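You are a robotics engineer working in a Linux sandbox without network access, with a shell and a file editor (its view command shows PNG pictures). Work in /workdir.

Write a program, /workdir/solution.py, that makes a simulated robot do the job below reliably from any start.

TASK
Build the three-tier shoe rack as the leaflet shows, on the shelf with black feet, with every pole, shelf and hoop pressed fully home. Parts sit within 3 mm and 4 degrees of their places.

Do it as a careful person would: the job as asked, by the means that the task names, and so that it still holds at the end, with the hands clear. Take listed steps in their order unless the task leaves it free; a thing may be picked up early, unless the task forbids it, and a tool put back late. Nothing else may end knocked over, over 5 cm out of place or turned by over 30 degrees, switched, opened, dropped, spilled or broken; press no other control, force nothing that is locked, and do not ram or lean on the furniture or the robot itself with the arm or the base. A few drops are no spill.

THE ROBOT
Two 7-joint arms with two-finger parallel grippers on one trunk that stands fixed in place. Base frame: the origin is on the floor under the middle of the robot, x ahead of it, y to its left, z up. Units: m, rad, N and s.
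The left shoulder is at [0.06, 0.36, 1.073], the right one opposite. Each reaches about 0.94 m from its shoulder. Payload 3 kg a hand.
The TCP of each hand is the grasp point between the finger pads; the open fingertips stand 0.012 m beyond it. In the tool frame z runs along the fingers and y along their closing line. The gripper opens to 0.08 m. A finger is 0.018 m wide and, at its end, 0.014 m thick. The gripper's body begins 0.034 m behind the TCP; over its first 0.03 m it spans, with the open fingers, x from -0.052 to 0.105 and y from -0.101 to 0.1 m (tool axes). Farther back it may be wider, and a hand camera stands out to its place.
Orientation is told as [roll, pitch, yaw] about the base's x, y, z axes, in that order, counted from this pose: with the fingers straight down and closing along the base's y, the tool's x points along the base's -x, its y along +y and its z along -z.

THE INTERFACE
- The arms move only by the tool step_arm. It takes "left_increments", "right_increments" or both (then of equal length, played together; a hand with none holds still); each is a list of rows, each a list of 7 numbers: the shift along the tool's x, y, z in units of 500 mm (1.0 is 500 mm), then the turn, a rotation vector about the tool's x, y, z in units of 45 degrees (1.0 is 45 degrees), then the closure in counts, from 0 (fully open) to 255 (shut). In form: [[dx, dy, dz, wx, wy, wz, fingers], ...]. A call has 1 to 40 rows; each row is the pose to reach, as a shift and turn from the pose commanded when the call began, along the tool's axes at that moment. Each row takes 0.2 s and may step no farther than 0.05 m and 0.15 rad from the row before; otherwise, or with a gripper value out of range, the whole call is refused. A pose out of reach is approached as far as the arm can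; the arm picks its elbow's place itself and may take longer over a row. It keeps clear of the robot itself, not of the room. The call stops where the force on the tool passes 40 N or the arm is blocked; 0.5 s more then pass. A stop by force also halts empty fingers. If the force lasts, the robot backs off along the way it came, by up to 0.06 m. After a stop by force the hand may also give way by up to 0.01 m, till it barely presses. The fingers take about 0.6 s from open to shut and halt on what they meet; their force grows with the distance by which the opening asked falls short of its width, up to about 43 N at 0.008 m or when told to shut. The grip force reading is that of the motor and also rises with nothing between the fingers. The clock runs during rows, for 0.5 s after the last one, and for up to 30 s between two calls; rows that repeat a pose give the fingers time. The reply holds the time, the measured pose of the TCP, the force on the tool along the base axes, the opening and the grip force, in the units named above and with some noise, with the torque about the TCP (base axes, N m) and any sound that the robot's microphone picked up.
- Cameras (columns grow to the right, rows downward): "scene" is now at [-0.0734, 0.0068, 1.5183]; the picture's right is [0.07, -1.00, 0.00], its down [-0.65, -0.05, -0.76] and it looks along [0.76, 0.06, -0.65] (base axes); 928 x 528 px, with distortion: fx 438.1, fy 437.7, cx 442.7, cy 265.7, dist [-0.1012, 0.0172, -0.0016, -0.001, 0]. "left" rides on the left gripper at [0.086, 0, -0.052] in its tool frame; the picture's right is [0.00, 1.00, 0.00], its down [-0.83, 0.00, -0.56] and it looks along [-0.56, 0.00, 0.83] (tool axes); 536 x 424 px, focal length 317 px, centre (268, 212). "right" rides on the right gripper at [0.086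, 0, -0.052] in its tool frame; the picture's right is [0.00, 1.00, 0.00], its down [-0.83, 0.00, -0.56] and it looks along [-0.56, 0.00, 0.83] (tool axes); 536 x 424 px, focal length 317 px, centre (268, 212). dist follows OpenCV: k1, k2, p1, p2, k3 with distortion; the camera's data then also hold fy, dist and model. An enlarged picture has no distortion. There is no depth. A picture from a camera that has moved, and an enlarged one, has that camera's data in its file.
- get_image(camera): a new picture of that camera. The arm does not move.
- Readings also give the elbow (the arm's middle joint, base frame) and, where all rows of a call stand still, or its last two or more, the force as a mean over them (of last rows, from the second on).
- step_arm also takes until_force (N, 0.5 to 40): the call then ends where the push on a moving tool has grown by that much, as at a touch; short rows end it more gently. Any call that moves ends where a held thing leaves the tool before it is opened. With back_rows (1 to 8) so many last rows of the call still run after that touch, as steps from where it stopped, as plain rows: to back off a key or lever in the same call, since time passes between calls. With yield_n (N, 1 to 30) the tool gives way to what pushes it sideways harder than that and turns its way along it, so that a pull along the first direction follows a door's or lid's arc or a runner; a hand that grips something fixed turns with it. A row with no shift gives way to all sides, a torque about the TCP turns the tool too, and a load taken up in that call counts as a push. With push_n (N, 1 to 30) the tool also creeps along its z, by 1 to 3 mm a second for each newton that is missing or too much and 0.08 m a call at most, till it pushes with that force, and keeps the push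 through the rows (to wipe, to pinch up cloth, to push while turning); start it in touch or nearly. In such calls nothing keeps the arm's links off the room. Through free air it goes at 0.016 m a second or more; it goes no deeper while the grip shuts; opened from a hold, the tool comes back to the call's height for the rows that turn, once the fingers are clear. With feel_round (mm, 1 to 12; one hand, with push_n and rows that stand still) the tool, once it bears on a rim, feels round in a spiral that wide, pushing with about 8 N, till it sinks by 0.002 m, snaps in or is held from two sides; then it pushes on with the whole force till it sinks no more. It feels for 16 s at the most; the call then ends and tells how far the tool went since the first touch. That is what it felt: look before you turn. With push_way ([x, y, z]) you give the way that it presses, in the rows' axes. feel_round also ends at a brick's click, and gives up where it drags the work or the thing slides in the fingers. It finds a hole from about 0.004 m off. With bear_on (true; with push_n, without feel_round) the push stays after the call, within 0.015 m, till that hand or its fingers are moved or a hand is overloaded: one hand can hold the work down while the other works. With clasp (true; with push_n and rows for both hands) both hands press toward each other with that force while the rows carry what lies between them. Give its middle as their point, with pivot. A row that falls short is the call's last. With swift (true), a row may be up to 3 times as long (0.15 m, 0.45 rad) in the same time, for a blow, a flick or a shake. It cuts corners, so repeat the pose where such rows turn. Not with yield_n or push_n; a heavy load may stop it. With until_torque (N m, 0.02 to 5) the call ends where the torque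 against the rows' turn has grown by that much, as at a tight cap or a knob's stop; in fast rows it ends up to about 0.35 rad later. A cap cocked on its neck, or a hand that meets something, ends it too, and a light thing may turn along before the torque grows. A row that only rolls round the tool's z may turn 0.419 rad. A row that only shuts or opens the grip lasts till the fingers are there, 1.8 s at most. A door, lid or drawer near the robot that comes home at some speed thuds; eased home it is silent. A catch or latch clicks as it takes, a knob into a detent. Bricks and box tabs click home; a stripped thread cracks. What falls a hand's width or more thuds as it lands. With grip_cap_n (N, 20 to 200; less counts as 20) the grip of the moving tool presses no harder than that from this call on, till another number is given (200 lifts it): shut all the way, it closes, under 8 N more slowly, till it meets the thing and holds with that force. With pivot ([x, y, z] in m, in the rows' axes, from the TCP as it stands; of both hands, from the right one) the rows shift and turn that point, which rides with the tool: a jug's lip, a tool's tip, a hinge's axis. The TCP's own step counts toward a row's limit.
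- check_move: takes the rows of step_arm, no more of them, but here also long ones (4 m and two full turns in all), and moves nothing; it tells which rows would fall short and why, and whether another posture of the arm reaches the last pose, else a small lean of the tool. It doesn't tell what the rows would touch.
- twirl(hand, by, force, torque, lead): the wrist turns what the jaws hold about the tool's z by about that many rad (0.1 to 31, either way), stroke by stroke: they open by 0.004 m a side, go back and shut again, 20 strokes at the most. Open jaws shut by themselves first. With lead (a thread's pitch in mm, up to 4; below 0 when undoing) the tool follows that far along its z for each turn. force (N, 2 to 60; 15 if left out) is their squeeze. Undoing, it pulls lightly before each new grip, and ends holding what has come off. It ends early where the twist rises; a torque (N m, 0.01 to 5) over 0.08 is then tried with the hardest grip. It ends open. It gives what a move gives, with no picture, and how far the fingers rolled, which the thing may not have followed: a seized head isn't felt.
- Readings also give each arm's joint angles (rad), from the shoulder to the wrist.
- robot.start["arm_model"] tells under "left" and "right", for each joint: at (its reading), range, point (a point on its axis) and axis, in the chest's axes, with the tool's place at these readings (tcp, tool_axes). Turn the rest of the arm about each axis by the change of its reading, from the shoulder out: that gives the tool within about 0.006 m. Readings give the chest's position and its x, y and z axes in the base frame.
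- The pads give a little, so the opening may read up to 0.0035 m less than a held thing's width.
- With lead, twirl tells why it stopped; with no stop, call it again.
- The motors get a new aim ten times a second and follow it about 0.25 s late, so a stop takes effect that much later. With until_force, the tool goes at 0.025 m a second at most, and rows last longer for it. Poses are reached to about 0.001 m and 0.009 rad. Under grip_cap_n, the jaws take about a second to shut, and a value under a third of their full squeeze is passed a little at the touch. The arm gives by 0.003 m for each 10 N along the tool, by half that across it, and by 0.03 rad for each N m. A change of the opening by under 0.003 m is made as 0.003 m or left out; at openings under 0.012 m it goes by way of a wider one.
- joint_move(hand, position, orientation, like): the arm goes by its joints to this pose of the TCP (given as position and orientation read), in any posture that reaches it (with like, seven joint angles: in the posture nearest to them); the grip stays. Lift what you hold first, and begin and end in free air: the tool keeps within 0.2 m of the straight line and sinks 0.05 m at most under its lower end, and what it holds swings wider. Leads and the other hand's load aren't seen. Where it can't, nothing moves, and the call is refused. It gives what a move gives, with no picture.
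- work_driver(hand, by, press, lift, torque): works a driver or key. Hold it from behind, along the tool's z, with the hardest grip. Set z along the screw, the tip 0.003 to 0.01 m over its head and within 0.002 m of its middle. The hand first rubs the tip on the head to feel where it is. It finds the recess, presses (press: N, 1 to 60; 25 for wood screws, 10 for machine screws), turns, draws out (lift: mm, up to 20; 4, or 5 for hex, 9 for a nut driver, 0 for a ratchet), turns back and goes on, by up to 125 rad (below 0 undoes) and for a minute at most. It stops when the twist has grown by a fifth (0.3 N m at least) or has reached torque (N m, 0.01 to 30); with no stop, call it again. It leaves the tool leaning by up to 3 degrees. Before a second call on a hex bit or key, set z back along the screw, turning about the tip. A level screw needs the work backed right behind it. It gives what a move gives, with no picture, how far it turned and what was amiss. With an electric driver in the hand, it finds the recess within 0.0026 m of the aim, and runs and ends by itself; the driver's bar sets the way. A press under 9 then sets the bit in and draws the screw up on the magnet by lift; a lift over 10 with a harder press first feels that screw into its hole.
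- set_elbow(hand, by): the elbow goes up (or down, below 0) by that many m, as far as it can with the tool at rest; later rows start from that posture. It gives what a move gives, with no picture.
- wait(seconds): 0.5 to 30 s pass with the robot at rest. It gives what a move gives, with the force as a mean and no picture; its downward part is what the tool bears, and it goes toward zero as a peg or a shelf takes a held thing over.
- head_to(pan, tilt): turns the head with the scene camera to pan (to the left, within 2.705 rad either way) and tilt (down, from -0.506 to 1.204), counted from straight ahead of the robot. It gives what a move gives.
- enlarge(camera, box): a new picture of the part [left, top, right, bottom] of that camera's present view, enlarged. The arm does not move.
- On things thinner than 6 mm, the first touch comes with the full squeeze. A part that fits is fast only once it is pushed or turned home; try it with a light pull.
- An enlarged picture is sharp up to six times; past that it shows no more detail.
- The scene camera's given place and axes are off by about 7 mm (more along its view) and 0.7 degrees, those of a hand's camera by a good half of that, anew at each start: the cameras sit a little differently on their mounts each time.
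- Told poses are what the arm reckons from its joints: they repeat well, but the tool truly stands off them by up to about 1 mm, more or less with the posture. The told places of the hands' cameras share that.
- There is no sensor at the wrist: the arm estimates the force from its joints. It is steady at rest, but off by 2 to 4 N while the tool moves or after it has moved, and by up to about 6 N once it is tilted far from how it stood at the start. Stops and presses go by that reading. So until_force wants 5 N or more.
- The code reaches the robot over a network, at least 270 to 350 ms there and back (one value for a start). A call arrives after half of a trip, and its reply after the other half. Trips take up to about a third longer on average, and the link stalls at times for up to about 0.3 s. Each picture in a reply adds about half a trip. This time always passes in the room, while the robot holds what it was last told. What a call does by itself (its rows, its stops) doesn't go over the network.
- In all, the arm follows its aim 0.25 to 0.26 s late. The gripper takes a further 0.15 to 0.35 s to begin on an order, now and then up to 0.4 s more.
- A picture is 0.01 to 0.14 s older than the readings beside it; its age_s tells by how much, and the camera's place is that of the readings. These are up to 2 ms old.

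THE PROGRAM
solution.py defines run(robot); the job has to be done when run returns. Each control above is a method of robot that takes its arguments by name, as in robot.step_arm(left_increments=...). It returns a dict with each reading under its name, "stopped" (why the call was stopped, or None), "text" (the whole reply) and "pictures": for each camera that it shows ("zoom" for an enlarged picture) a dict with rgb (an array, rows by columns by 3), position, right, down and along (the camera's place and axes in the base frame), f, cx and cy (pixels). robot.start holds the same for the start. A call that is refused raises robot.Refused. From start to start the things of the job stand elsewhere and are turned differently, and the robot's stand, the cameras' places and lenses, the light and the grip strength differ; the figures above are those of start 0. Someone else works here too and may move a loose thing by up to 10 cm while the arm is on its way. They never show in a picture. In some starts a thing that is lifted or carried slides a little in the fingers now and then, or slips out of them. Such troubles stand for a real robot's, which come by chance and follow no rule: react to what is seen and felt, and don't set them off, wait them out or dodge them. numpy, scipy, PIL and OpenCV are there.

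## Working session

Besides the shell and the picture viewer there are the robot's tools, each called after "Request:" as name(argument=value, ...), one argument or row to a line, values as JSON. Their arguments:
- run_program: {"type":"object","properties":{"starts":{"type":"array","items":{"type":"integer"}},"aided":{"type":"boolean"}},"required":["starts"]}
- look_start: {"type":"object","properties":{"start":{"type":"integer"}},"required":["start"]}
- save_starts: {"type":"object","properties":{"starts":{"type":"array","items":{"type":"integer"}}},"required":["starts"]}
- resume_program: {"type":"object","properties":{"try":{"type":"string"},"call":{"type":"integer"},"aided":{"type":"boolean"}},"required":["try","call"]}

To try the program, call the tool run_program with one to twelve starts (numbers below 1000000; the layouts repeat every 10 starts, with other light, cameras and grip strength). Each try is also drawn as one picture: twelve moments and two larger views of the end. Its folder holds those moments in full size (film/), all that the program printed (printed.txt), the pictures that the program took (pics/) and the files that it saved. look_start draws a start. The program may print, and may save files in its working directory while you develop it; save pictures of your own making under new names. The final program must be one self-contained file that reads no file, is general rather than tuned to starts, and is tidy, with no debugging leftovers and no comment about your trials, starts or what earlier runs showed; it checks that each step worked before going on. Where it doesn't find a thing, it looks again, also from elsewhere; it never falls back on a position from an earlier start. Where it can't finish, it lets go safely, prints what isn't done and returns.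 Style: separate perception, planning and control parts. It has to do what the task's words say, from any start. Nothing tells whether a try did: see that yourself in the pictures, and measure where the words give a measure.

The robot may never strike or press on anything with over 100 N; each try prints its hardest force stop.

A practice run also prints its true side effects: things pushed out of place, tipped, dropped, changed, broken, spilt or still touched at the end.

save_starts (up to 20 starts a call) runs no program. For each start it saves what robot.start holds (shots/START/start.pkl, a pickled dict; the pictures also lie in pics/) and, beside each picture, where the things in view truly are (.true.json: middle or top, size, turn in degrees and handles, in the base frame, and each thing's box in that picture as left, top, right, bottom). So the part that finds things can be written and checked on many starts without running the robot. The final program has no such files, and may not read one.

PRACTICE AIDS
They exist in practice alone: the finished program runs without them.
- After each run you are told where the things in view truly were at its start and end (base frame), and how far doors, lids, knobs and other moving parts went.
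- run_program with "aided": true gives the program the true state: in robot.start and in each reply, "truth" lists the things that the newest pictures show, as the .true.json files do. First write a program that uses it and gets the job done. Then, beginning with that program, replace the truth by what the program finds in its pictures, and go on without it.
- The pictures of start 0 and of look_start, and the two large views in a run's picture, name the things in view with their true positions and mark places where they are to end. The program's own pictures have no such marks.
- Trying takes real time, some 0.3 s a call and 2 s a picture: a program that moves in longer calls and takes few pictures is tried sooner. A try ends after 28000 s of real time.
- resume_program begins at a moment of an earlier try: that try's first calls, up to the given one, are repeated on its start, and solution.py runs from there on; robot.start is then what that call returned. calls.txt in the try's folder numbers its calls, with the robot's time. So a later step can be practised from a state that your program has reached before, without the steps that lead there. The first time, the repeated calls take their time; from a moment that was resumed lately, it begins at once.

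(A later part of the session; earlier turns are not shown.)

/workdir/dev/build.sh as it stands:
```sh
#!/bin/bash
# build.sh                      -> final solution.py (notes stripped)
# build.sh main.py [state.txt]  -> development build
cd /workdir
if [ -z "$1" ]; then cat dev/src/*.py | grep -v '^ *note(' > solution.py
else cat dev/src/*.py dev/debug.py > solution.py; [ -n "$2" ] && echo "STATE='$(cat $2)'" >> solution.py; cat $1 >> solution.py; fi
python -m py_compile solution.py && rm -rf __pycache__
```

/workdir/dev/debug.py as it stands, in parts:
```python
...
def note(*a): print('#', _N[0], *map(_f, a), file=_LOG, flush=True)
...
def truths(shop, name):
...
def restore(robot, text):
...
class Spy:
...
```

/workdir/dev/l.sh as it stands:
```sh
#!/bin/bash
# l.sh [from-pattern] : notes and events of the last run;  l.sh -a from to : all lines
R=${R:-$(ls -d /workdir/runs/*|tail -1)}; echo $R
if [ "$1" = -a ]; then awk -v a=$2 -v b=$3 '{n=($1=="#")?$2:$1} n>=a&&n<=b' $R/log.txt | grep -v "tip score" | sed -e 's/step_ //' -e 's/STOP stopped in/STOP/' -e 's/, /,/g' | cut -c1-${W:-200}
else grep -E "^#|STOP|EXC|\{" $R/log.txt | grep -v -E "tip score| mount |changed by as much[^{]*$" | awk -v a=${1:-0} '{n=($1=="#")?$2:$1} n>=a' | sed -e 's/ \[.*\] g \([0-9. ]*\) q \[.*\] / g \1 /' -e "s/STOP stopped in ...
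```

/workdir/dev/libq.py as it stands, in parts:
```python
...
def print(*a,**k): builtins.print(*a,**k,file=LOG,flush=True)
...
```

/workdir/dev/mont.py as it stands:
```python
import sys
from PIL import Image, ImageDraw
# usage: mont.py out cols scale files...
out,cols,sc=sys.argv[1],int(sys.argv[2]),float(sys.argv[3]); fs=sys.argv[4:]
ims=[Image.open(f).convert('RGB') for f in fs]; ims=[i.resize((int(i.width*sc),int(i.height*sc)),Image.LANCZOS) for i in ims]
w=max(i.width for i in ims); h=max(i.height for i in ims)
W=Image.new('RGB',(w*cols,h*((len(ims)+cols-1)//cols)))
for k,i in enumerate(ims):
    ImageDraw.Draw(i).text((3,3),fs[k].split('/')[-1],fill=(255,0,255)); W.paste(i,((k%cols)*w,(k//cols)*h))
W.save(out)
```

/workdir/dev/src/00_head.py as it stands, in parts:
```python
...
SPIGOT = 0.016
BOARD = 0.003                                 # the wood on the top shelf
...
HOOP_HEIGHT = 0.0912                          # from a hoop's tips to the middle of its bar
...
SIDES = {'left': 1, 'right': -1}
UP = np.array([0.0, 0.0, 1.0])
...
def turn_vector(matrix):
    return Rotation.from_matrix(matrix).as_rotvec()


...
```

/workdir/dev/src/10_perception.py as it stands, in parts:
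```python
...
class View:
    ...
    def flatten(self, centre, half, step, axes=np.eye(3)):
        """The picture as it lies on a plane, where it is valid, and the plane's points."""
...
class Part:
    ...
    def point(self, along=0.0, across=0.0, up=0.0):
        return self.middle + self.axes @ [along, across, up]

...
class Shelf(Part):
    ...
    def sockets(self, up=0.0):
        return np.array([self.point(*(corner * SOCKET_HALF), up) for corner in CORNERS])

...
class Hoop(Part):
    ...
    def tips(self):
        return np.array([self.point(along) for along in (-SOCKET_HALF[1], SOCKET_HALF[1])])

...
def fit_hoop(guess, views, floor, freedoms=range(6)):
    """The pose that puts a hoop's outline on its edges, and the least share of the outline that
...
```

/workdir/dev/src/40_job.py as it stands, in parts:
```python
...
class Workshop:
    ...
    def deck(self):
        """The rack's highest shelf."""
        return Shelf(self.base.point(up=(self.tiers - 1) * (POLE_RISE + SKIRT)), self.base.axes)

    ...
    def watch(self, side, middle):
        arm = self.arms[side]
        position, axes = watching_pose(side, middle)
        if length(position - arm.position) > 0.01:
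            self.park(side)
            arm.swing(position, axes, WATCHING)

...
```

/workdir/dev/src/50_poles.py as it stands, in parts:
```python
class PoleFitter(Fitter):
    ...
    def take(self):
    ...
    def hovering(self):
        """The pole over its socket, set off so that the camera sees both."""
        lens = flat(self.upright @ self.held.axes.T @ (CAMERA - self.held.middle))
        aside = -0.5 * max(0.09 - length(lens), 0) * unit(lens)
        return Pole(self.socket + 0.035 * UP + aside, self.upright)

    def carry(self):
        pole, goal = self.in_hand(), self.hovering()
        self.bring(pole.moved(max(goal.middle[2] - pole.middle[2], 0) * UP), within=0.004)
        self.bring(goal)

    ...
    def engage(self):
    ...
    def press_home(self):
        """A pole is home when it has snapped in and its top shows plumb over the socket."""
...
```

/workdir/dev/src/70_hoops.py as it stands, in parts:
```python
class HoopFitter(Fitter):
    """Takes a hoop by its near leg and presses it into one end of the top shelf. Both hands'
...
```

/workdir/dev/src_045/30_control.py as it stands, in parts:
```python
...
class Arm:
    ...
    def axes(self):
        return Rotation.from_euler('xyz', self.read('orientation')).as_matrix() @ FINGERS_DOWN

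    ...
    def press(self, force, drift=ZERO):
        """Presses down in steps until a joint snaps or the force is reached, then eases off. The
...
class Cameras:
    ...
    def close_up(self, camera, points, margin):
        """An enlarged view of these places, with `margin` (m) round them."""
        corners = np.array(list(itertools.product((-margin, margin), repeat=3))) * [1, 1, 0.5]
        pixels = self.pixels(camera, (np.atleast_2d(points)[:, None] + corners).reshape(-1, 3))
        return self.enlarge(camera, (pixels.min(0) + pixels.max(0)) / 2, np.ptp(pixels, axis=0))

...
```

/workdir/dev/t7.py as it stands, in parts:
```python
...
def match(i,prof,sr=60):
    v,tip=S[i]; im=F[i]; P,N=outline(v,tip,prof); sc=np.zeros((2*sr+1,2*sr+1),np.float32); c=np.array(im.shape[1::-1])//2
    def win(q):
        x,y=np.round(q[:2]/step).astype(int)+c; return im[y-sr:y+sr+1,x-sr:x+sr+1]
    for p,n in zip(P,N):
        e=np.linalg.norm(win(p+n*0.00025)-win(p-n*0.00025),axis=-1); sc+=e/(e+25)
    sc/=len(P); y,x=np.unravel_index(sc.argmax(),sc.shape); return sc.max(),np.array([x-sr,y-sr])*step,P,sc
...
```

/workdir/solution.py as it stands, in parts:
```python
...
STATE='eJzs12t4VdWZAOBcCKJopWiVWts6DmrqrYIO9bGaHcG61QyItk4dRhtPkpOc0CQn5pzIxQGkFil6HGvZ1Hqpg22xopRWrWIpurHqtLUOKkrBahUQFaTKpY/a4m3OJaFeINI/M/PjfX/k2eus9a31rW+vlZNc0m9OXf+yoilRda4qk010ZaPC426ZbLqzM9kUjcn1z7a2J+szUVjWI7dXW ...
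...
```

View /workdir/runs/046_start32/film.png

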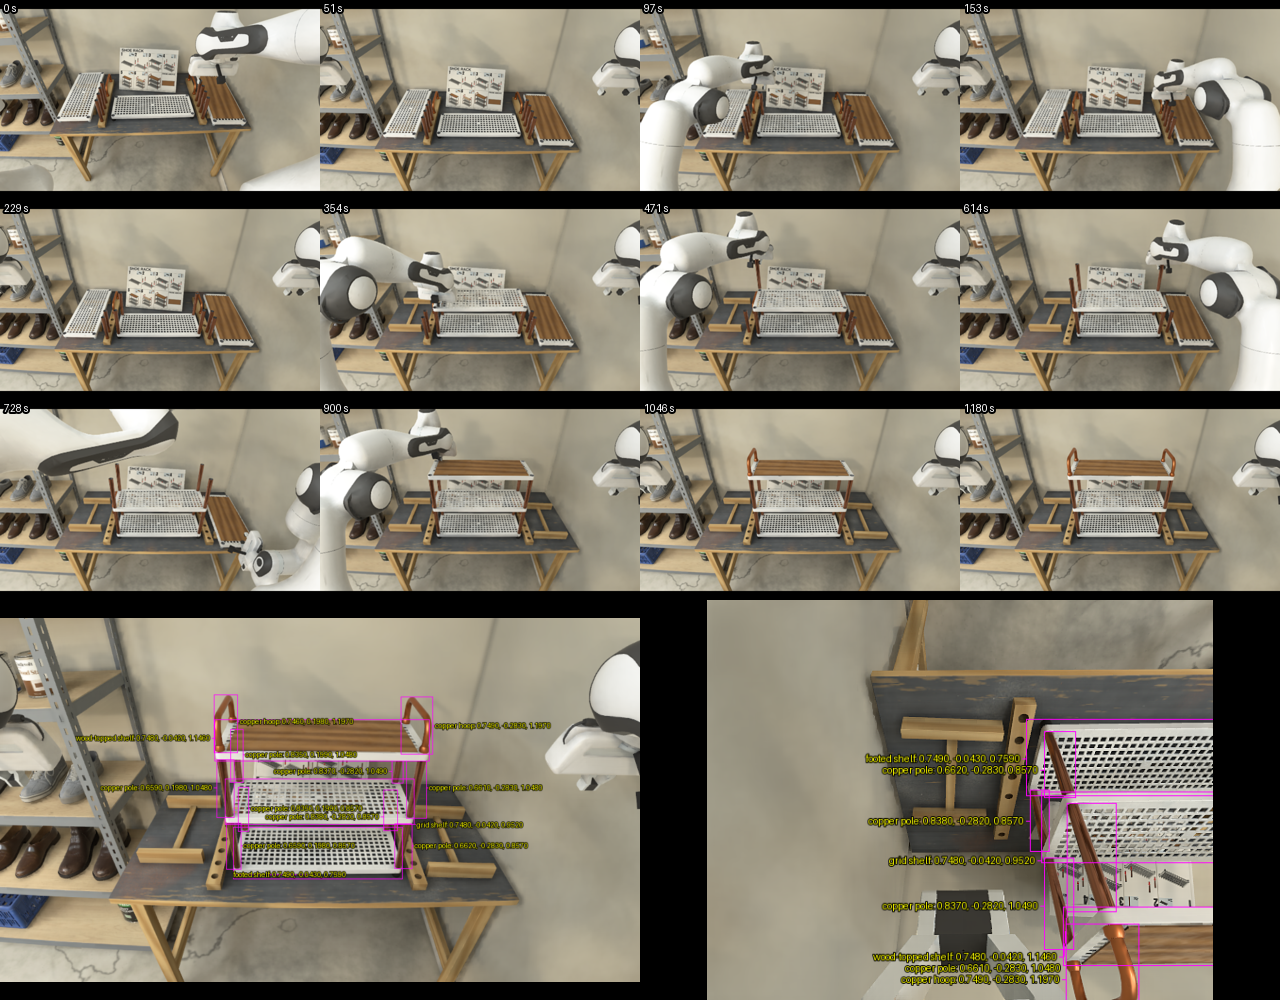

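```bash
cd /workdir; cat > dev/prof.py <<'E'
import re,sys
for run in sys.argv[1:]:
    seq=[]
    for l in open(f'runs/{run}/log.txt'):
        if l.startswith('#') and 'press' in l:
            out=[s for s in seq[-12:]]
            k=max([i for i,s in enumerate(out) if s[1]<3 and i<len(out)-2] or [0])
            z0=min(s[0] for s in out[k:])
            print(l.split()[1:4],' '.join(f'{(z-z0)*1e3:.1f}@{f:.0f}{h}' for z,f,h in out[k:]))
            seq=[]
        m=re.match(r'\d+ step_ \w \S+ \[([^\]]*)\] \[[^\]]*\] F \[([^\]]*)\]',l)
        if m: seq.append((float(m[1].split(',')[2]),float(m[2].split(',')[2]),'*' if 'snap' in l else ''))
E
python dev/prof.py 046_start32 046_start26
```

```text
['58', 'press', 'True'] 10.4@-0 10.4@5 7.4@10 5.5@13 4.5@19 4.2@25 3.8@27 2.7@28 0.0@26* 0.0@-0
['85', 'press', 'True'] 9.8@-2 9.7@6 6.2@9 5.5@17 3.5@21 0.0@23* 0.0@-1
['117', 'press', 'True'] 10.1@-0 10.1@6 6.6@9 4.9@14 3.3@19 2.8@24 2.7@28 2.4@28 2.3@30 0.1@32* 0.0@-1
['144', 'press', 'True'] 10.0@1 9.9@9 6.0@11 5.3@17 3.8@23 0.1@24* 0.0@1
['231', 'press_on', 'False'] 4.1@0 4.0@9 0.9@12 0.4@20 0.1@26 0.1@30 0.1@32 0.0@35 0.0@2
['247', 'press_on', 'False'] 3.3@1 2.8@7 1.1@12 0.6@19 0.5@24 0.4@28 0.1@30 0.0@32 0.0@33 0.2@2
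['264', 'press_on', 'False'] 3.7@1 3.5@8 2.5@14 0.5@16 0.2@24 0.1@27 0.0@30 0.0@32 0.0@33 0.2@1
['277', 'press_on', 'False'] 0.2@0 0.1@9 0.1@17 0.1@28 0.0@30 0.0@32 0.0@0
['310', 'press', 'True'] 22.2@2 10.7@8 10.7@8 6.2@9 5.4@15 4.5@21 3.1@24 0.0@29* 0.0@10
['319', 'press', 'True'] 0.0@2 0.0@7 0.0@6
['345', 'press', 'True'] 22.8@1 9.4@7 8.4@7 6.0@10 5.1@19 3.0@21 0.0@27* 0.0@7
['355', 'press', 'True'] 0.2@1 0.2@8 0.0@9
['394', 'press', 'True'] 0.8@-0 0.7@7 0.6@14 0.5@20 0.4@25 0.0@30* 0.2@0
['421', 'press', 'True'] 10.8@1 9.5@6 5.9@9 4.5@17 2.5@20 0.0@25* 0.1@-1
['429', 'press', 'True'] 0.4@0 0.3@8 0.0@8
['518', 'press_on', 'False'] 4.1@0 3.9@6 2.3@9 0.5@14 0.4@21 0.3@26 0.2@30 0.1@32 0.0@33 0.2@1
['532', 'press_on', 'False'] 3.0@0 2.6@6 1.8@14 0.3@20 0.2@27 0.1@30 0.0@33 0.3@0
['547', 'press_on', 'False'] 2.4@1 2.2@8 1.3@15 0.1@20 0.0@28 0.2@31 0.1@34 0.3@1
['561', 'press_on', 'False'] 1.3@2 1.1@8 0.8@14 0.4@19 0.3@26 0.2@30 0.1@33 0.0@34 0.3@4
['599', 'press', 'False'] 20.1@-1 10.4@5 6.4@5 4.4@12 0.2@13 0.1@24 0.0@27 0.0@29 0.2@4
['614', 'press_on', 'True'] 4.5@1 4.4@7 3.5@12 0.0@15* 0.1@1
['627', 'press_on', 'False'] 1.3@-0 0.9@7 0.6@15 0.5@24 0.4@28 0.3@30 0.0@34 0.5@3
['642', 'press_on', 'False'] 0.9@1 0.7@6 0.4@14 0.3@20 0.2@26 0.1@30 0.1@32 0.0@34 0.6@2
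['683', 'press', 'False'] 21.6@1 10.8@7 6.8@7 4.3@12 0.3@15 0.3@26 0.2@30 0.0@35 0.1@6
['697', 'press_on', 'True'] 8.1@0 8.0@8 4.3@8 3.2@13 0.1@16* 0.0@1
['710', 'press_on', 'False'] 1.3@1 1.2@8 0.5@15 0.3@24 0.1@29 0.0@32 0.0@34 0.4@1
['724', 'press_on', 'False'] 0.8@0 0.6@7 0.4@14 0.4@20 0.2@26 0.1@30 0.1@31 0.0@34 0.6@3
['53', 'press', 'True'] 20.9@1 8.9@8 7.4@6 6.2@10 5.4@16 3.9@20 0.1@21* 0.0@7
['80', 'press', 'True'] 9.8@-2 9.8@7 6.2@10 4.8@17 3.1@21 0.0@22* 0.7@-1
['108', 'press', 'True'] 21.1@-1 8.8@5 8.3@6 5.9@11 5.0@16 3.5@17 0.2@20* 0.0@5
['142', 'press', 'True'] 10.5@1 10.4@9 6.0@9 5.1@17 3.3@21 0.0@22* 0.0@1
['226', 'press_on', 'False'] 4.2@1 4.1@9 1.4@10 0.3@18 0.2@25 0.2@31 0.1@31 0.0@35 0.1@0
['240', 'press_on', 'False'] 2.3@-1 2.0@5 0.5@12 0.1@18 0.1@23 0.0@27 0.0@30 0.0@31 0.1@1
['257', 'press_on', 'False'] 4.5@-0 4.2@6 3.4@12 1.1@15 0.4@20 0.3@25 0.2@29 0.2@30 0.0@33 0.2@3
['270', 'press_on', 'False'] 0.6@1 0.4@9 0.2@18 0.0@24 0.0@30 0.0@32 0.0@35 0.1@0
['298', 'press', 'True'] 21.6@-2 9.4@6 8.8@6 6.0@9 5.1@14 4.4@19 1.6@20 0.0@25* 0.0@6
['323', 'press', 'True'] 21.6@1 7.7@8 6.8@6 5.5@11 3.9@17 0.3@17* 0.0@3
['350', 'press', 'True'] 21.0@-1 10.6@6 10.6@6 8.1@7 6.3@13 4.9@19 4.0@24 0.0@23* 0.0@6
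['373', 'press', 'True'] 21.6@0 8.5@5 7.3@6 5.8@10 4.2@17 0.2@17* 0.0@5
['467', 'press_on', 'False'] 4.8@-0 4.7@6 3.1@9 0.5@13 0.5@20 0.3@25 0.2@28 0.1@29 0.0@32 0.2@0
['480', 'press_on', 'False'] 3.0@0 2.3@6 1.4@12 0.3@20 0.2@26 0.1@30 0.0@32 0.3@0
['497', 'press_on', 'False'] 3.8@1 3.6@9 2.7@14 0.5@19 0.3@26 0.2@30 0.1@32 0.0@34 0.3@-2
['511', 'press_on', 'False'] 0.5@3 0.4@8 0.4@15 0.3@21 0.2@27 0.1@30 0.1@32 0.0@35 0.3@2
['549', 'press', 'False'] 20.7@2 10.0@6 5.9@8 3.7@13 0.3@17 0.1@24 0.0@28 0.0@32 0.2@5
['563', 'press_on', 'True'] 5.1@1 4.7@8 3.2@11 0.0@14* 0.4@2
['576', 'press_on', 'False'] 0.7@1 0.3@8 0.2@15 0.2@23 0.1@27 0.0@30 0.0@34 0.4@2
['591', 'press_on', 'False'] 0.7@1 0.5@7 0.3@14 0.4@20 0.3@27 0.3@28 0.2@32 0.0@32 0.0@35 0.5@3
['629', 'press', 'False'] 6.3@3 3.5@8 0.3@10 0.0@22 0.0@24 0.0@26 0.1@2
['642', 'press_on', 'True'] 4.7@-1 4.6@5 3.2@12 0.0@14* 0.4@1
['655', 'press_on', 'False'] 0.8@1 0.6@9 0.5@16 0.5@23 0.4@29 0.0@31 0.0@33 0.4@2
['670', 'press_on', 'False'] 0.8@-2 0.7@6 0.6@12 0.4@19 0.3@24 0.2@27 0.1@30 0.1@29 0.0@31 0.5@1
```

```bash
cd /workdir; for r in runs/04[056]_start*; do echo "${r##*/} $(grep 'TRUE hoopright' $r/log.txt | sed -e 's/.*base//' -e 's/, /,/g' -e 's/zmax [0-9.]*//g' -e 's/\.0,/,/g' -e 's/\.0\]/]/g' -e 's/  */ /g')"; done; cat runs/046_start32/printed.txt | head; ls runs/046_start32/film | head -20
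```

```text
040_start1  [ 0.764 -0.036 0.759] -90.0 poles4 [0,0.5,857] poles4 [-0.5,-0,1048] grid [0,0,952] wood [-1,0,1145] copp [0,240,1196] copp [-2,-241,1196]
040_start10  [ 0.79 -0.028 0.759] -94.0 poles4 [-0.2,-0.5,857] poles4 [-0.8,-0.8,1048] grid [0,0,952] wood [-1,-1,1145] copp [15,239,1196] copp [-18,-241,1196]
040_start11  [ 0.765 -0.036 0.759] -90.0 poles4 [-0.5,-0.3,857] poles4 [-1,-0,1048] grid [-1,0,952] wood [-2,0,1145] copp [0,240,1196] copp [-3,-241,1196]
040_start2  [ 0.748 -0.043 0.759] -90.0 poles4 [-0.5,0,857] poles4 [-1,0.3,1048] grid [0,0,952] wood [-1,0,1145] copp [1,241,1196] copp [-3,-240,1196]
040_start3  [ 0.76 -0.034 0.759] -92.0 poles4 [0,0.5,857] poles4 [-1.2,0.8,1048] grid [-1,0,952] wood [-2,1,1145] copp [10,241,1196] copp [-14,-240,1196]
040_start7  [ 0.764 -0.034 0.759] -90.0 poles4 [-0.5,-0.3,857] poles4 [-1,-0,1048] grid [-1,0,952] wood [-1,0,1145] copp [0,240,1196] copp [-3,-241,1196]
040_start8  [ 0.764 -0.036 0.759] -90.0 poles4 [0,-0.5,857] poles4 [-0.5,-0.5,1048] grid [0,-1,952] wood [-1,-1,1145] copp [2,239,1196] copp [-4,-242,1196]
040_start9  [ 0.765 -0.035 0.759] -90.0 poles4 [-0.5,-0.3,857] poles4 [-1.5,-0,1048] grid [-1,0,952] wood [-2,0,1145] copp [-1,240,1196] copp [-3,-241,1196]
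045_start13 
045_start14  [ 0.765 -0.036 0.759] -90.0 poles4 [-1,-0,857] poles4 [-1.5,-0.5,1048] grid [-1,0,952] wood [-1,-1,1145] copp [-1,240,1196] copp [-2,-242,1196]
045_start15  [ 0.764 -0.035 0.759] -90.0 poles4 [-0.5,-0,857] poles4 [-1,0.2,1048] grid [-1,0,952] wood [-2,0,1145] copp [1,241,1196] copp [-5,-241,1196]
045_start16  [ 0.765 -0.035 0.759] -90.0 poles4 [-0.5,-0.3,857] poles4 [-0.5,-0.5,1048] grid [0,0,952] wood [-1,-1,1145] copp [0,239,1196] copp [-1,-242,1196]
045_start17  [ 0.765 -0.035 0.759] -90.0 poles4 [-0.5,-0.3,857] poles4 [-1,-0,1048] grid [-1,0,952] wood [-1,0,1145] copp [0,241,1196] copp [-3,-241,1196]
045_start18  [ 0.765 -0.036 0.759] -90.0 poles4 [-0.5,0.5,857] poles4 [-1,-0,1048] grid [-1,0,952] wood [-1,0,1145] copp [0,241,1196] copp [-3,-241,1196]
045_start19  [ 0.765 -0.036 0.759] -90.0 poles4 [-0.5,0.5,857] poles4 [-0.5,0.2,1048] grid [0,0,952] wood [0,0,1145] copp [0,241,1196] copp [-1,-240,1196]
045_start20  [ 0.791 -0.029 0.759] -93.0 poles4 [-0.5,-0.3,857] poles4 [-1.3,-0.5,1048] grid [-1,0,952] wood [-2,-1,1145] copp [14,239,1196] copp [-17,-241,1196]
045_start21  [ 0.765 -0.035 0.759] -90.0 poles4 [0,-0.3,857] poles4 [-0.5,-0.5,1048] grid [0,0,952] wood [-1,-1,1145] copp [1,240,1196] copp [-2,-241,1196]
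045_start22 
046_start13  [ 0.761 -0.034 0.759] -92.0 poles4 [-0.5,0.3,857] poles4 [-1,1,1048] grid [-1,1,952] wood [-1,1,1145] copp [9,241,1196] copp [-11,-240,1196]
046_start22  [ 0.749 -0.043 0.759] -90.0 poles4 [-0.5,0.3,857] poles4 [-1,0.5,1048] grid [-1,0,952] wood [-2,0,1145] copp [-2,241,1196] copp [-2,-240,1196]
046_start23 
046_start24  [ 0.764 -0.035 0.759] -90.0 poles4 [0,-0.5,857] poles4 [-0.5,-1,1048] grid [0,-1,952] wood [-1,-1,1145] copp [1,240,1196] copp [-3,-241,1196]
046_start25  [ 0.764 -0.037 0.759] -90.0 poles4 [0,-0.5,857] poles4 [-0.5,-0.5,1048] grid [-1,0,952] wood [-1,0,1145] copp [0,240,1196] copp [-2,-241,1196]
046_start26  [ 0.765 -0.034 0.759] -90.0 poles4 [-0.5,-0,857] poles4 [-0.5,-0,1048] grid [0,0,952] wood [-1,0,1145] copp [0,240,1196] copp [-2,-241,1196]
046_start27  [ 0.765 -0.034 0.759] -90.0 poles4 [-0.5,-0.5,857] poles4 [-1,-0.5,1048] grid [-1,0,952] wood [-1,0,1145] copp [-1,240,1196] copp [-1,-241,1196]
046_start28  [ 0.764 -0.036 0.759] -90.0 poles4 [0.5,0.2,857] poles4 [0,-0.3,1048] grid [0,0,952] wood [0,0,1145] copp [0,240,1196] copp [0,-241,1196]
046_start29  [ 0.764 -0.035 0.759] -90.0 poles4 [0,-0,857] poles4 [-0.5,0.2,1048] grid [0,0,952] wood [0,0,1145] copp [0,241,1196] copp [-1,-240,1196]
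046_start30  [ 0.79 -0.028 0.759] -93.0 poles4 [0,-0.8,857] poles4 [-0.5,-1,1048] grid [0,-1,952] wood [-1,-1,1145] copp [14,239,1196] copp [-15,-241,1196]
046_start31  [ 0.764 -0.036 0.759] -90.0 poles4 [0,-0,857] poles4 [0,-0,1048] grid [0,0,952] wood [0,0,1145] copp [0,240,1196] copp [-1,-241,1196]
046_start32  [ 0.749 -0.043 0.759] -90.0 poles4 [-0.5,1,857] poles4 [-1,1,1048.2] grid [-1,1,952] wood [-1,1,1146] copp [-3,241,1197] copp [0,-240,1197]
00_0s.png
01_51s.png
02_97s.png
03_153s.png
04_229s.png
05_354s.png
06_471s.png
07_614s.png
08_728s.png
09_900s.png
10_1046s.png
11_1180s.png
```

```bash
cd /workdir; cat > dev/shear.py <<'E'
import re,sys,glob,numpy as np
rows={}
for d in [x for p in sys.argv[1:] for x in sorted(glob.glob(f'runs/{p}_start*'))]:
    for l in open(d+'/log.txt'):
        if ' TRUE ' in l:
            name=l.split()[3]
            for k,(what,v) in enumerate(re.findall(r'(poles4|grid|wood) \[([^\]]*)\]',l)):
                v=[float(x) for x in v.split(',')]
                if what=='poles4': what='low' if v[2]<900 else 'up'
                rows.setdefault((name,what),[]).append(v)
for k,v in rows.items():
    v=np.array(v); print(k,len(v),v.mean(0).round(2),v.std(0).round(2),v.min(0),v.max(0))
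E
python dev/shear.py 045 046
```

```text
('poles1', 'low') 20 [1.4000e-01 1.2000e-01 8.5703e+02] [0.3  0.37 0.09] [-3.00e-01 -5.00e-01  8.57e+02] [5.000e-01 5.000e-01 8.573e+02]
('shelf1', 'low') 20 [ 2.5000e-01 -6.0000e-02  8.5702e+02] [0.34 0.39 0.07] [-5.00e-01 -5.00e-01  8.57e+02] [5.000e-01 7.000e-01 8.573e+02]
('shelf1', 'grid') 20 [4.000e-01 5.000e-02 9.521e+02] [0.49 0.5  0.3 ] [  0.  -1. 952.] [  1.   1. 953.]
('poles2', 'low') 20 [8.0000e-02 5.0000e-02 8.5702e+02] [0.29 0.37 0.07] [-5.00e-01 -5.00e-01  8.57e+02] [5.000e-01 5.000e-01 8.573e+02]
('poles2', 'up') 20 [2.20000e-01 1.00000e-02 1.04804e+03] [0.38 0.38 0.12] [-8.000e-01 -8.000e-01  1.048e+03] [1.0000e+00 7.0000e-01 1.0485e+03]
('poles2', 'grid') 20 [2.0000e-01 1.0000e-01 9.5205e+02] [0.4  0.44 0.22] [  0.  -1. 952.] [  1.   1. 953.]
('shelf2', 'low') 19 [-4.00e-02 -3.00e-02  8.57e+02] [0.33 0.34 0.  ] [-8.00e-01 -5.00e-01  8.57e+02] [5.00e-01 5.00e-01 8.57e+02]
('shelf2', 'up') 19 [4.00000e-02 8.00000e-02 1.04801e+03] [0.35 0.37 0.04] [-8.000e-01 -5.000e-01  1.048e+03] [5.0000e-01 8.0000e-01 1.0482e+03]
('shelf2', 'grid') 19 [-1.1000e-01  0.0000e+00  9.5205e+02] [0.31 0.32 0.22] [ -1.  -1. 952.] [  0.   1. 953.]
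('shelf2', 'wood') 19 [0.00000e+00 5.00000e-02 1.14511e+03] [0.46 0.39 0.31] [-1.000e+00 -1.000e+00  1.145e+03] [1.000e+00 1.000e+00 1.146e+03]
('hoopleft', 'low') 19 [-2.30e-01  1.10e-01  8.57e+02] [0.34 0.39 0.  ] [-1.00e+00 -5.00e-01  8.57e+02] [5.00e-01 5.00e-01 8.57e+02]
('hoopleft', 'up') 19 [-7.30000e-01  3.00000e-01  1.04801e+03] [0.44 0.45 0.04] [-1.500e+00 -5.000e-01  1.048e+03] [   0.     1.5 1048.2]
('hoopleft', 'grid') 19 [-5.30e-01  2.60e-01  9.52e+02] [0.5  0.44 0.  ] [ -1.   0. 952.] [  0.   1. 952.]
('hoopleft', 'wood') 19 [-1.05000e+00  5.30000e-01  1.14505e+03] [0.51 0.6  0.22] [  -2.    0. 1145.] [   0.    2. 1146.]
('hoopright', 'low') 19 [-3.20e-01 -4.00e-02  8.57e+02] [0.33 0.43 0.  ] [-1.00e+00 -8.00e-01  8.57e+02] [5.00e-01 1.00e+00 8.57e+02]
('hoopright', 'up') 19 [-7.30000e-01 -1.20000e-01  1.04801e+03] [0.39 0.55 0.04] [-1.500e+00 -1.000e+00  1.048e+03] [0.0000e+00 1.0000e+00 1.0482e+03]
('hoopright', 'grid') 19 [-5.30e-01  0.00e+00  9.52e+02] [0.5  0.46 0.  ] [ -1.  -1. 952.] [  0.   1. 952.]
('hoopright', 'wood') 19 [-9.50000e-01 -2.10000e-01  1.14505e+03] [0.6  0.61 0.22] [-2.000e+00 -1.000e+00  1.145e+03] [0.000e+00 1.000e+00 1.146e+03]
```

```bash
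cd /workdir
cat > dev/m5.py <<'E'

def top_shift(before, after, shelf):
    step = 0.0005
    images = [view.flatten(shelf.point(up=BOARD), (0.15, 0.108), step, shelf.axes)[0].mean(-1) for view in (before, after)]
    cc, warp = cv2.findTransformECC(*images, np.eye(2, 3, dtype=np.float32), cv2.MOTION_EUCLIDEAN, (3, 60, 1e-6), None, 5)
    c = (np.array(images[0].shape[::-1]) - 1) / 2
    out = []
    for a in (0.24, 0, -0.24):
        p = c + [a / step, 0]; d = (warp @ [*p, 1] - p) * step
        out.append((shelf.axes[:2, :2] @ d * 1e3).round(1).tolist())
    return round(cc, 3), out

def run(robot):
    shop = restore(Spy(robot), STATE); deck = shop.deck()
    shop.park()
    refs = {}
    for side in ('right', 'left'):
        other = 'left' if side == 'right' else 'right'
        shop.park(side); shop.watch(other, deck.point(0.05 * SIDES[side], up=-0.03)); refs[other] = shop.cameras.close_up(other, deck.sockets(), 0.02)
    park = shop.park
    for side in SIDES:
        f = HoopFitter(shop, side)
        def m(name):
            view = shop.cameras.close_up(f.other, deck.sockets(), 0.02)
            note('SHEAR', side, name, *top_shift(refs[f.other], view, deck))
        shop.park = park
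        f.take(); m('taken'); f.carry(); f.engage(); m('engaged')
        shop.park = lambda *s: park(side) if not s or side in s else None
        arm = f.arm; press, glide, back = arm.press, arm.glide, arm.back_off
        def p(*a, **k):
            m('touch'); r = press(*a, **k); m('pressed'); return r
        def b(*a, **k):
            back(*a, **k); m('released')
        arm.press, arm.back_off = p, b
        f.press_home(); m('done')
        home = f.hovering(-SPIGOT)
        view = shop.cameras.close_up(f.other, [*f.sockets, *(home.tips() + HOOP_HEIGHT * UP)], 0.02)
        for fr in ((0, 1), (0, 1, 3)):
            hoop, share = fit_hoop(home, [view], f.sockets[0, 2], fr); note('SHEAR hoop', share, (hoop.middle - home.middle) * 1e3, turn_vector(hoop.axes @ home.axes.T))
        shop.park = park; shop.park(); truths(shop, 'hoop' + side)
E
grep -h "SAVED shelf2" runs/046_start{32,26,24}/log.txt runs/045_start15/log.txt; dev/build.sh dev/m5.py runs/046_start32/state_shelf2.txt
```

```text
# 565 SAVED shelf2 real 1271
# 515 SAVED shelf2 real 1142
# 525 SAVED shelf2 real 1159
# 551 SAVED shelf2 real 1168
```

Request:
resume_program(
  try="046_start32",
  call=565,
  aided=true,
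)

```text
start 32: the program ran to its end; ended at 1210 s after 194 calls; force stops 0; side effects: none; picture: runs/048_start32/film.png
truly, at the start (base frame, m): footed shelf middle [0.75, -0.043, 0.76], turned -90.0 degrees; grid shelf middle [0.866, 0.423, 0.787], turned 1.0 degrees; wood-topped shelf middle [0.808, -0.489, 0.788], turned -3.0 degrees; copper pole middle [0.628, 0.261, 0.834], turned -89.0 degrees; copper pole middle [0.683, 0.261, 0.834], turned -89.0 degrees; copper pole middle [0.738, 0.262, 0.834], turned -89.0 degrees; copper pole middle [0.793, 0.263, 0.834], turned -89.0 degrees; copper pole middle [0.63, -0.34, 0.834], turned -90.0 degrees; copper pole middle [0.685, -0.34, 0.834], turned -90.0 degrees; copper pole middle [0.74, -0.34, 0.834], turned -90.0 degrees; copper pole middle [0.795, -0.34, 0.834], turned -90.0 degrees; copper hoop middle [0.953, 0.264, 0.802], turned -89.0 degrees; copper hoop middle [0.955, -0.34, 0.802], turned -90.0 degrees
truly, at the end (base frame, m): footed shelf middle [0.749, -0.043, 0.759], turned -90.0 degrees; grid shelf middle [0.748, -0.042, 0.952], turned -90.0 degrees; wood-topped shelf middle [0.748, -0.042, 1.146], turned 90.0 degrees; copper pole middle [0.835, 0.199, 1.048], turned -6.0 degrees; copper pole middle [0.659, 0.198, 1.048], turned -7.0 degrees; copper pole middle [0.659, 0.198, 0.857], turned -97.0 degrees; copper pole middle [0.835, 0.199, 0.857], turned -119.0 degrees; copper pole middle [0.837, -0.282, 1.049], turned -177.0 degrees; copper pole middle [0.661, -0.283, 1.048], turned -176.0 degrees; copper pole middle [0.662, -0.284, 0.857], turned -86.0 degrees; copper pole middle [0.838, -0.282, 0.857], turned -87.0 degrees; copper hoop middle [0.746, 0.198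, 1.197], turned -90.0 degrees; copper hoop middle [0.749, -0.283, 1.196], turned -90.0 degrees
```

```bash
cd /workdir; grep -E "SHEAR|TRUE|press" $(ls -d runs/*|tail -1)/log.txt | cut -c1-220
```

```text
# 586 SHEAR left taken 0.9820 ((0.3000 -0.1000) (0.1000 -0.1000) (-0.1000 -0.1000))
# 602 SHEAR left engaged 0.9830 ((0.1000 -0.2000) (-0.1000 -0.2000) (-0.2000 -0.2000))
# 603 SHEAR left touch 0.9830 ((0.1000 -0.2000) (-0.1000 -0.2000) (-0.2000 -0.2000))
# 610 SHEAR left pressed 0.9810 ((-1.3000 -0.5000) (-0.9000 -0.5000) (-0.4000 -0.5000))
# 610 press False [[-0.0025  0.0009 -0.0167]
# 613 SHEAR left released 0.9880 ((-1.1000 -0.3000) (-0.8000 -0.3000) (-0.6000 -0.3000))
# 620 SHEAR left touch 0.9760 ((-0.7000 -0.3000) (-0.7000 -0.3000) (-0.6000 -0.3000))
# 626 SHEAR left pressed 0.9770 ((-1.4000 -0.4000) (-1.1000 -0.4000) (-0.8000 -0.4000))
# 626 press_on True -0.0022
# 634 SHEAR left touch 0.9750 ((-1.2000 -0.5000) (-0.8000 -0.5000) (-0.5000 -0.4000))
# 642 SHEAR left pressed 0.9690 ((-0.7000 -0.2000) (-0.7000 -0.2000) (-0.7000 -0.2000))
# 642 press_on False -0.0027
# 649 SHEAR left touch 0.9810 ((-1.1000 -0.3000) (-1.0000 -0.3000) (-0.9000 -0.3000))
# 658 SHEAR left pressed 0.9800 ((-0.6000 -0.3000) (-0.6000 -0.3000) (-0.6000 -0.3000))
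# 658 press_on False -0.0028
# 662 SHEAR left done 0.9920 ((-0.9000 -0.3000) (-0.6000 -0.3000) (-0.3000 -0.3000))
# 663 SHEAR hoop 0.8482 [-1.5111  1.0869  0.    ] [0. 0. 0.]
# 663 SHEAR hoop 0.8482 [-1.0553  2.2678  0.    ] [ 0.0136  0.     -0.    ]
# 665 TRUE hoopleft base [ 0.749 -0.043  0.759] -90.0 poles4 [-0.5, 0.8, 857.0] zmax 0.857 poles4 [-1.0, 1.5, 1048.2] zmax 1.049 grid [-1.0, 1.0, 952.0] wood [-1.0, 2.0, 1146.0] copp [-3.0, 242.0, 1196.0]
# 678 SHEAR right taken 0.9930 ((-0.8000 -0.2000) (-0.3000 -0.2000) (0.2000 -0.2000))
# 694 SHEAR right engaged 0.9930 ((-0.3000 0.1000) (-0.1000 0.1000) (0.0000 0.1000))
# 695 SHEAR right touch 0.9940 ((-0.2000 0.1000) (-0.1000 0.1000) (0.0000 0.1000))
# 703 SHEAR right pressed 0.9930 ((-0.1000 0.3000) (-0.4000 0.3000) (-0.7000 0.3000))
# 703 press False [[-0.0034 -0.0007 -0.0172]
# 706 SHEAR right released 0.9930 ((-0.1000 0.2000) (-0.4000 0.2000) (-0.8000 0.2000))
# 714 SHEAR right touch 0.9900 ((-0.2000 0.2000) (-0.5000 0.2000) (-0.9000 0.2000))
# 720 SHEAR right pressed 0.9920 ((-0.0000 0.3000) (-0.8000 0.3000) (-1.6000 0.3000))
# 720 press_on True -0.0012
# 727 SHEAR right touch 0.9920 ((-0.3000 0.2000) (-0.5000 0.2000) (-0.8000 0.2000))
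# 735 SHEAR right pressed 0.9920 ((-0.0000 0.3000) (-0.5000 0.3000) (-1.0000 0.3000))
# 735 press_on False -0.0024
# 743 SHEAR right touch 0.9930 ((0.0000 0.3000) (-0.6000 0.3000) (-1.3000 0.3000))
# 752 SHEAR right pressed 0.9910 ((-0.3000 0.3000) (-0.7000 0.3000) (-1.1000 0.3000))
# 752 press_on False -0.0018
# 756 SHEAR right done 0.9910 ((-0.2000 0.3000) (-0.5000 0.3000) (-0.9000 0.3000))
# 757 SHEAR hoop 0.7143 [-1.4081 -0.2969  0.    ] [0. 0. 0.]
# 757 SHEAR hoop 0.8482 [ 0.1892 -4.6814  0.    ] [-0.047 -0.     0.   ]
# 759 TRUE hoopright base [ 0.749 -0.043  0.759] -90.0 poles4 [-0.5, 0.8, 857.0] zmax 0.857 poles4 [-1.0, 1.0, 1048.2] zmax 1.049 grid [-1.0, 1.0, 952.0] wood [-1.0, 1.0, 1146.0] copp [-3.0, 241.0, 1197.0] copp [0.0, -24
```

```bash
cd /workdir; ls runs/048_start32/pics | grep zoom | grep png | tail -8; python dev/mont.py /tmp/m.png 2 1 $(ls runs/048_start32/pics/*zoom.png | sed -n '2p;$p')  $(ls runs/048_start32/pics/*zoom.png | tail -2 | head -1)  $(ls runs/048_start32/pics/*zoom.png | tail -9 | head -1)
```

```text
776_zoom.png
782_zoom.png
789_zoom.png
797_zoom.png
806_zoom.png
815_zoom.png
819_zoom.png
820_zoom.png
```

View /tmp/m.png

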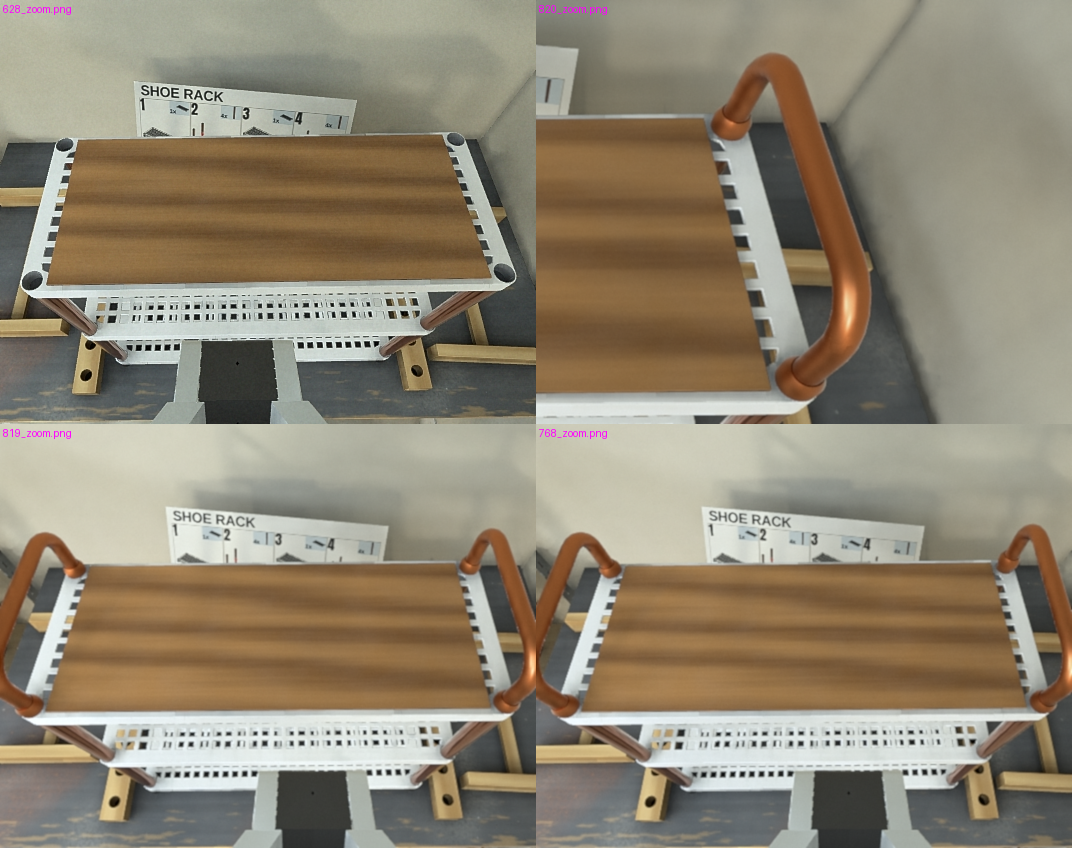

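```bash
cd /workdir; R=runs/048_start32 W=100 dev/l.sh -a 602 627 | grep -v SHEAR;  R=runs/048_start32 W=100 dev/l.sh -a 695 721 | grep -v SHEAR
```

```text
runs/048_start32
604 l 974.2 [0.6581,0.1994,1.2055] [-0.014,-0.85,-0.9] F [-0.6,-0.9,6.7] M [-0.07,-0.4,0.29] g 0.015
605 l 975.7 [0.6573,0.1997,1.2035] [-0.014,-0.85,-0.9] F [-0.4,-0.4,13.5] M [-0.05,-0.57,0.25] g 0.0
606 l 977.1 [0.6567,0.2001,1.1996] [-0.015,-0.848,-0.902] F [-1.8,1.2,14.5] M [0.06,-0.8,0.22] g 0.0
607 l 978.6 [0.6553,0.2002,1.1993] [-0.015,-0.847,-0.901] F [0.4,-0.2,22.2] M [-0.03,-0.82,0.32] g 0
608 l 979.9 [0.6553,0.2002,1.199] [-0.035,-0.84,-0.887] F [-1.2,-0.1,28.5] M [0.24,-0.61,0.36] g 0.0
609 l 981.3 [0.6552,0.2001,1.199] [-0.028,-0.838,-0.89] F [-1.0,-1.3,7.0] M [0.19,-0.09,0.45] g 0.01
# 610 press False [[-0.0025  0.0009 -0.0167]
611 l 983.9 [0.6552,0.2002,1.199] [-0.024,-0.838,-0.894] F [-1.9,-0.6,0.3] M [0.11,-0.13,0.46] g 0.0
612 l 985.9 [0.6265,0.2378,1.2394] [-0.024,-0.838,-0.894] F [-0.6,0.5,-0.2] M [0.07,-0.09,-0.04] g 0
614 l 988.1 [0.6259,0.2383,1.2397] [-0.035,-0.838,-0.885] F [-1.8,-0.7,0.3] M [0.06,-0.18,0.13] g 0.
615 l 989.5 [0.6264,0.2387,1.3083] [-0.035,-0.836,-0.885] F [-0.9,-0.3,-0.5] M [0.08,0.01,0.11] g 0.
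616 joint l 993.0 [0.7986,0.1988,1.3061] [0.0,0.456,3.033] F [-0.7,0.1,-0.2] M [-0.1,-0.2,0.14] g 0.
617 l 994.1 [0.7981,0.1983,1.29] [0.002,0.456,3.035] F [-1.9,0.3,0.8] M [-0.03,-0.13,0.14] g 0.0 32.
618 l 995.3 [0.7981,0.1984,1.2821] [0.002,0.456,3.035] F [-1.9,-0.7,1.0] M [0.05,-0.2,0.23] g 0.0 32
619 l 998.9 [0.7986,0.1987,1.2628] [-0.007,0.454,3.031] F [-0.8,0.4,1.5] M [-0.04,-0.01,0.06] g 0.0 
621 l 1001.3 [0.7982,0.1987,1.2627] [-0.005,0.456,3.034] F [0.4,0.2,8.1] M [0.0,-0.05,0.08] g 0.0 32
622 l 1002.8 [0.7985,0.1985,1.2618] [-0.005,0.459,3.033] F [0.7,-0.2,12.0] M [0.01,0.03,0.1] g 0.0 3
623 l 1004.2 [0.7989,0.1984,1.2609] [-0.005,0.464,3.033] F [1.8,-0.3,17.6] M [0.07,-0.08,0.1] g 0.0 
624 l 1005.8 [0.7996,0.1984,1.258] [-0.01,0.452,3.025] F [2.8,-0.5,20.8] M [0.06,0.01,0.17] g 0.0 32
625 l 1007.4 [0.8029,0.198,1.2581] [-0.002,0.445,3.037] F [0.7,-0.2,1.3] M [-0.04,0.07,0.12] g 0.0 3
# 626 press_on True -0.0022
627 l 1009.3 [0.8021,0.1986,1.2781] [-0.002,0.445,3.035] F [-0.3,-1.4,0.4] M [0.18,-0.08,0.16] g 0.0
runs/048_start32
696 r 1116.3 [0.6665,-0.2776,1.2077] [-0.004,-0.857,0.9] F [-1.5,-3.9,7.5] M [0.03,0.07,0.35] g 0.01
697 r 1117.7 [0.6663,-0.2781,1.2048] [-0.007,-0.854,0.904] F [0.4,-2.7,12.6] M [-0.09,0.03,0.24] g 0
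698 r 1119.2 [0.6657,-0.2781,1.2008] [0.0,-0.85,0.899] F [-1.3,-2.1,13.6] M [-0.28,-0.17,0.25] g 0.0
699 r 1120.8 [0.6639,-0.2777,1.2005] [0.005,-0.85,0.892] F [1.8,-1.8,25.5] M [-0.19,0.35,0.26] g 0.0
700 r 1121.9 [0.664,-0.2778,1.2004] [0.004,-0.85,0.894] F [1.0,-2.1,27.6] M [-0.22,0.39,0.24] g 0.01
701 r 1122.9 [0.6641,-0.2781,1.2003] [0.002,-0.857,0.897] F [1.0,-2.0,31.8] M [-0.25,0.51,0.13] g 0.
702 r 1124.4 [0.6638,-0.2779,1.2003] [0.002,-0.857,0.897] F [2.3,-2.0,5.1] M [0.03,0.02,0.22] g 0.01
# 703 press False [[-0.0034 -0.0007 -0.0172]
704 r 1127.0 [0.6635,-0.2778,1.2003] [0.003,-0.853,0.895] F [1.9,-1.4,-0.1] M [0.03,0.2,0.24] g 0.03
705 r 1129.0 [0.6342,-0.3164,1.2413] [0.014,-0.848,0.886] F [2.8,-1.2,0.4] M [-0.02,0.53,0.24] g 0.0
707 r 1131.6 [0.6341,-0.3159,1.2415] [0.014,-0.848,0.888] F [2.8,-0.9,0.9] M [-0.05,0.56,0.24] g 0.0
708 r 1133.1 [0.6337,-0.316,1.3065] [0.014,-0.847,0.889] F [1.4,-1.8,1.3] M [-0.15,0.37,0.2] g 0.0 3
709 joint r 1136.5 [0.7952,-0.2779,1.3058] [-0.004,0.398,-3.084] F [1.8,-0.2,0.3] M [-0.12,0.35,0.16
710 r 1137.5 [0.8011,-0.2778,1.2907] [0.007,0.406,-3.082] F [0.7,-0.8,-0.5] M [-0.05,0.17,0.15] g 0.
711 r 1138.6 [0.8008,-0.278,1.2811] [-0.005,0.398,-3.096] F [1.2,-0.7,0.0] M [0.05,0.28,0.06] g 0.0 
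712 r 1139.6 [0.8006,-0.2778,1.2825] [0.005,0.398,-3.084] F [2.1,-2.0,-0.8] M [0.27,0.32,0.13] g 0.0
713 r 1142.8 [0.8004,-0.2779,1.2676] [0.005,0.403,-3.084] F [0.9,-2.2,1.2] M [0.22,0.13,0.23] g 0.0 
715 r 1145.0 [0.8001,-0.2778,1.2673] [0.007,0.41,-3.084] F [2.3,-2.0,7.8] M [0.13,0.09,0.2] g 0.0 32
716 r 1146.5 [0.8007,-0.2779,1.2637] [-0.002,0.408,-3.088] F [4.6,-2.5,10.7] M [0.08,0.22,0.18] g 0.
717 r 1148.0 [0.8017,-0.2777,1.2626] [0.009,0.402,-3.082] F [0.9,-1.7,13.8] M [-0.07,0.12,0.23] g 0.
718 r 1149.5 [0.8044,-0.2778,1.2589] [0.009,0.403,-3.082] F [2.5,-0.3,15.3] M [-0.16,0.2,0.24] g 0.0
719 r 1150.9 [0.8064,-0.2776,1.2593] [0.005,0.4,-3.084] F [-0.6,-0.6,1.4] M [-0.03,0.23,0.14] g 0.0 
# 720 press_on True -0.0012
721 r 1152.7 [0.8067,-0.2776,1.2783] [0.003,0.4,-3.084] F [2.1,-1.6,-0.4] M [0.05,0.33,0.15] g 0.0 3
```

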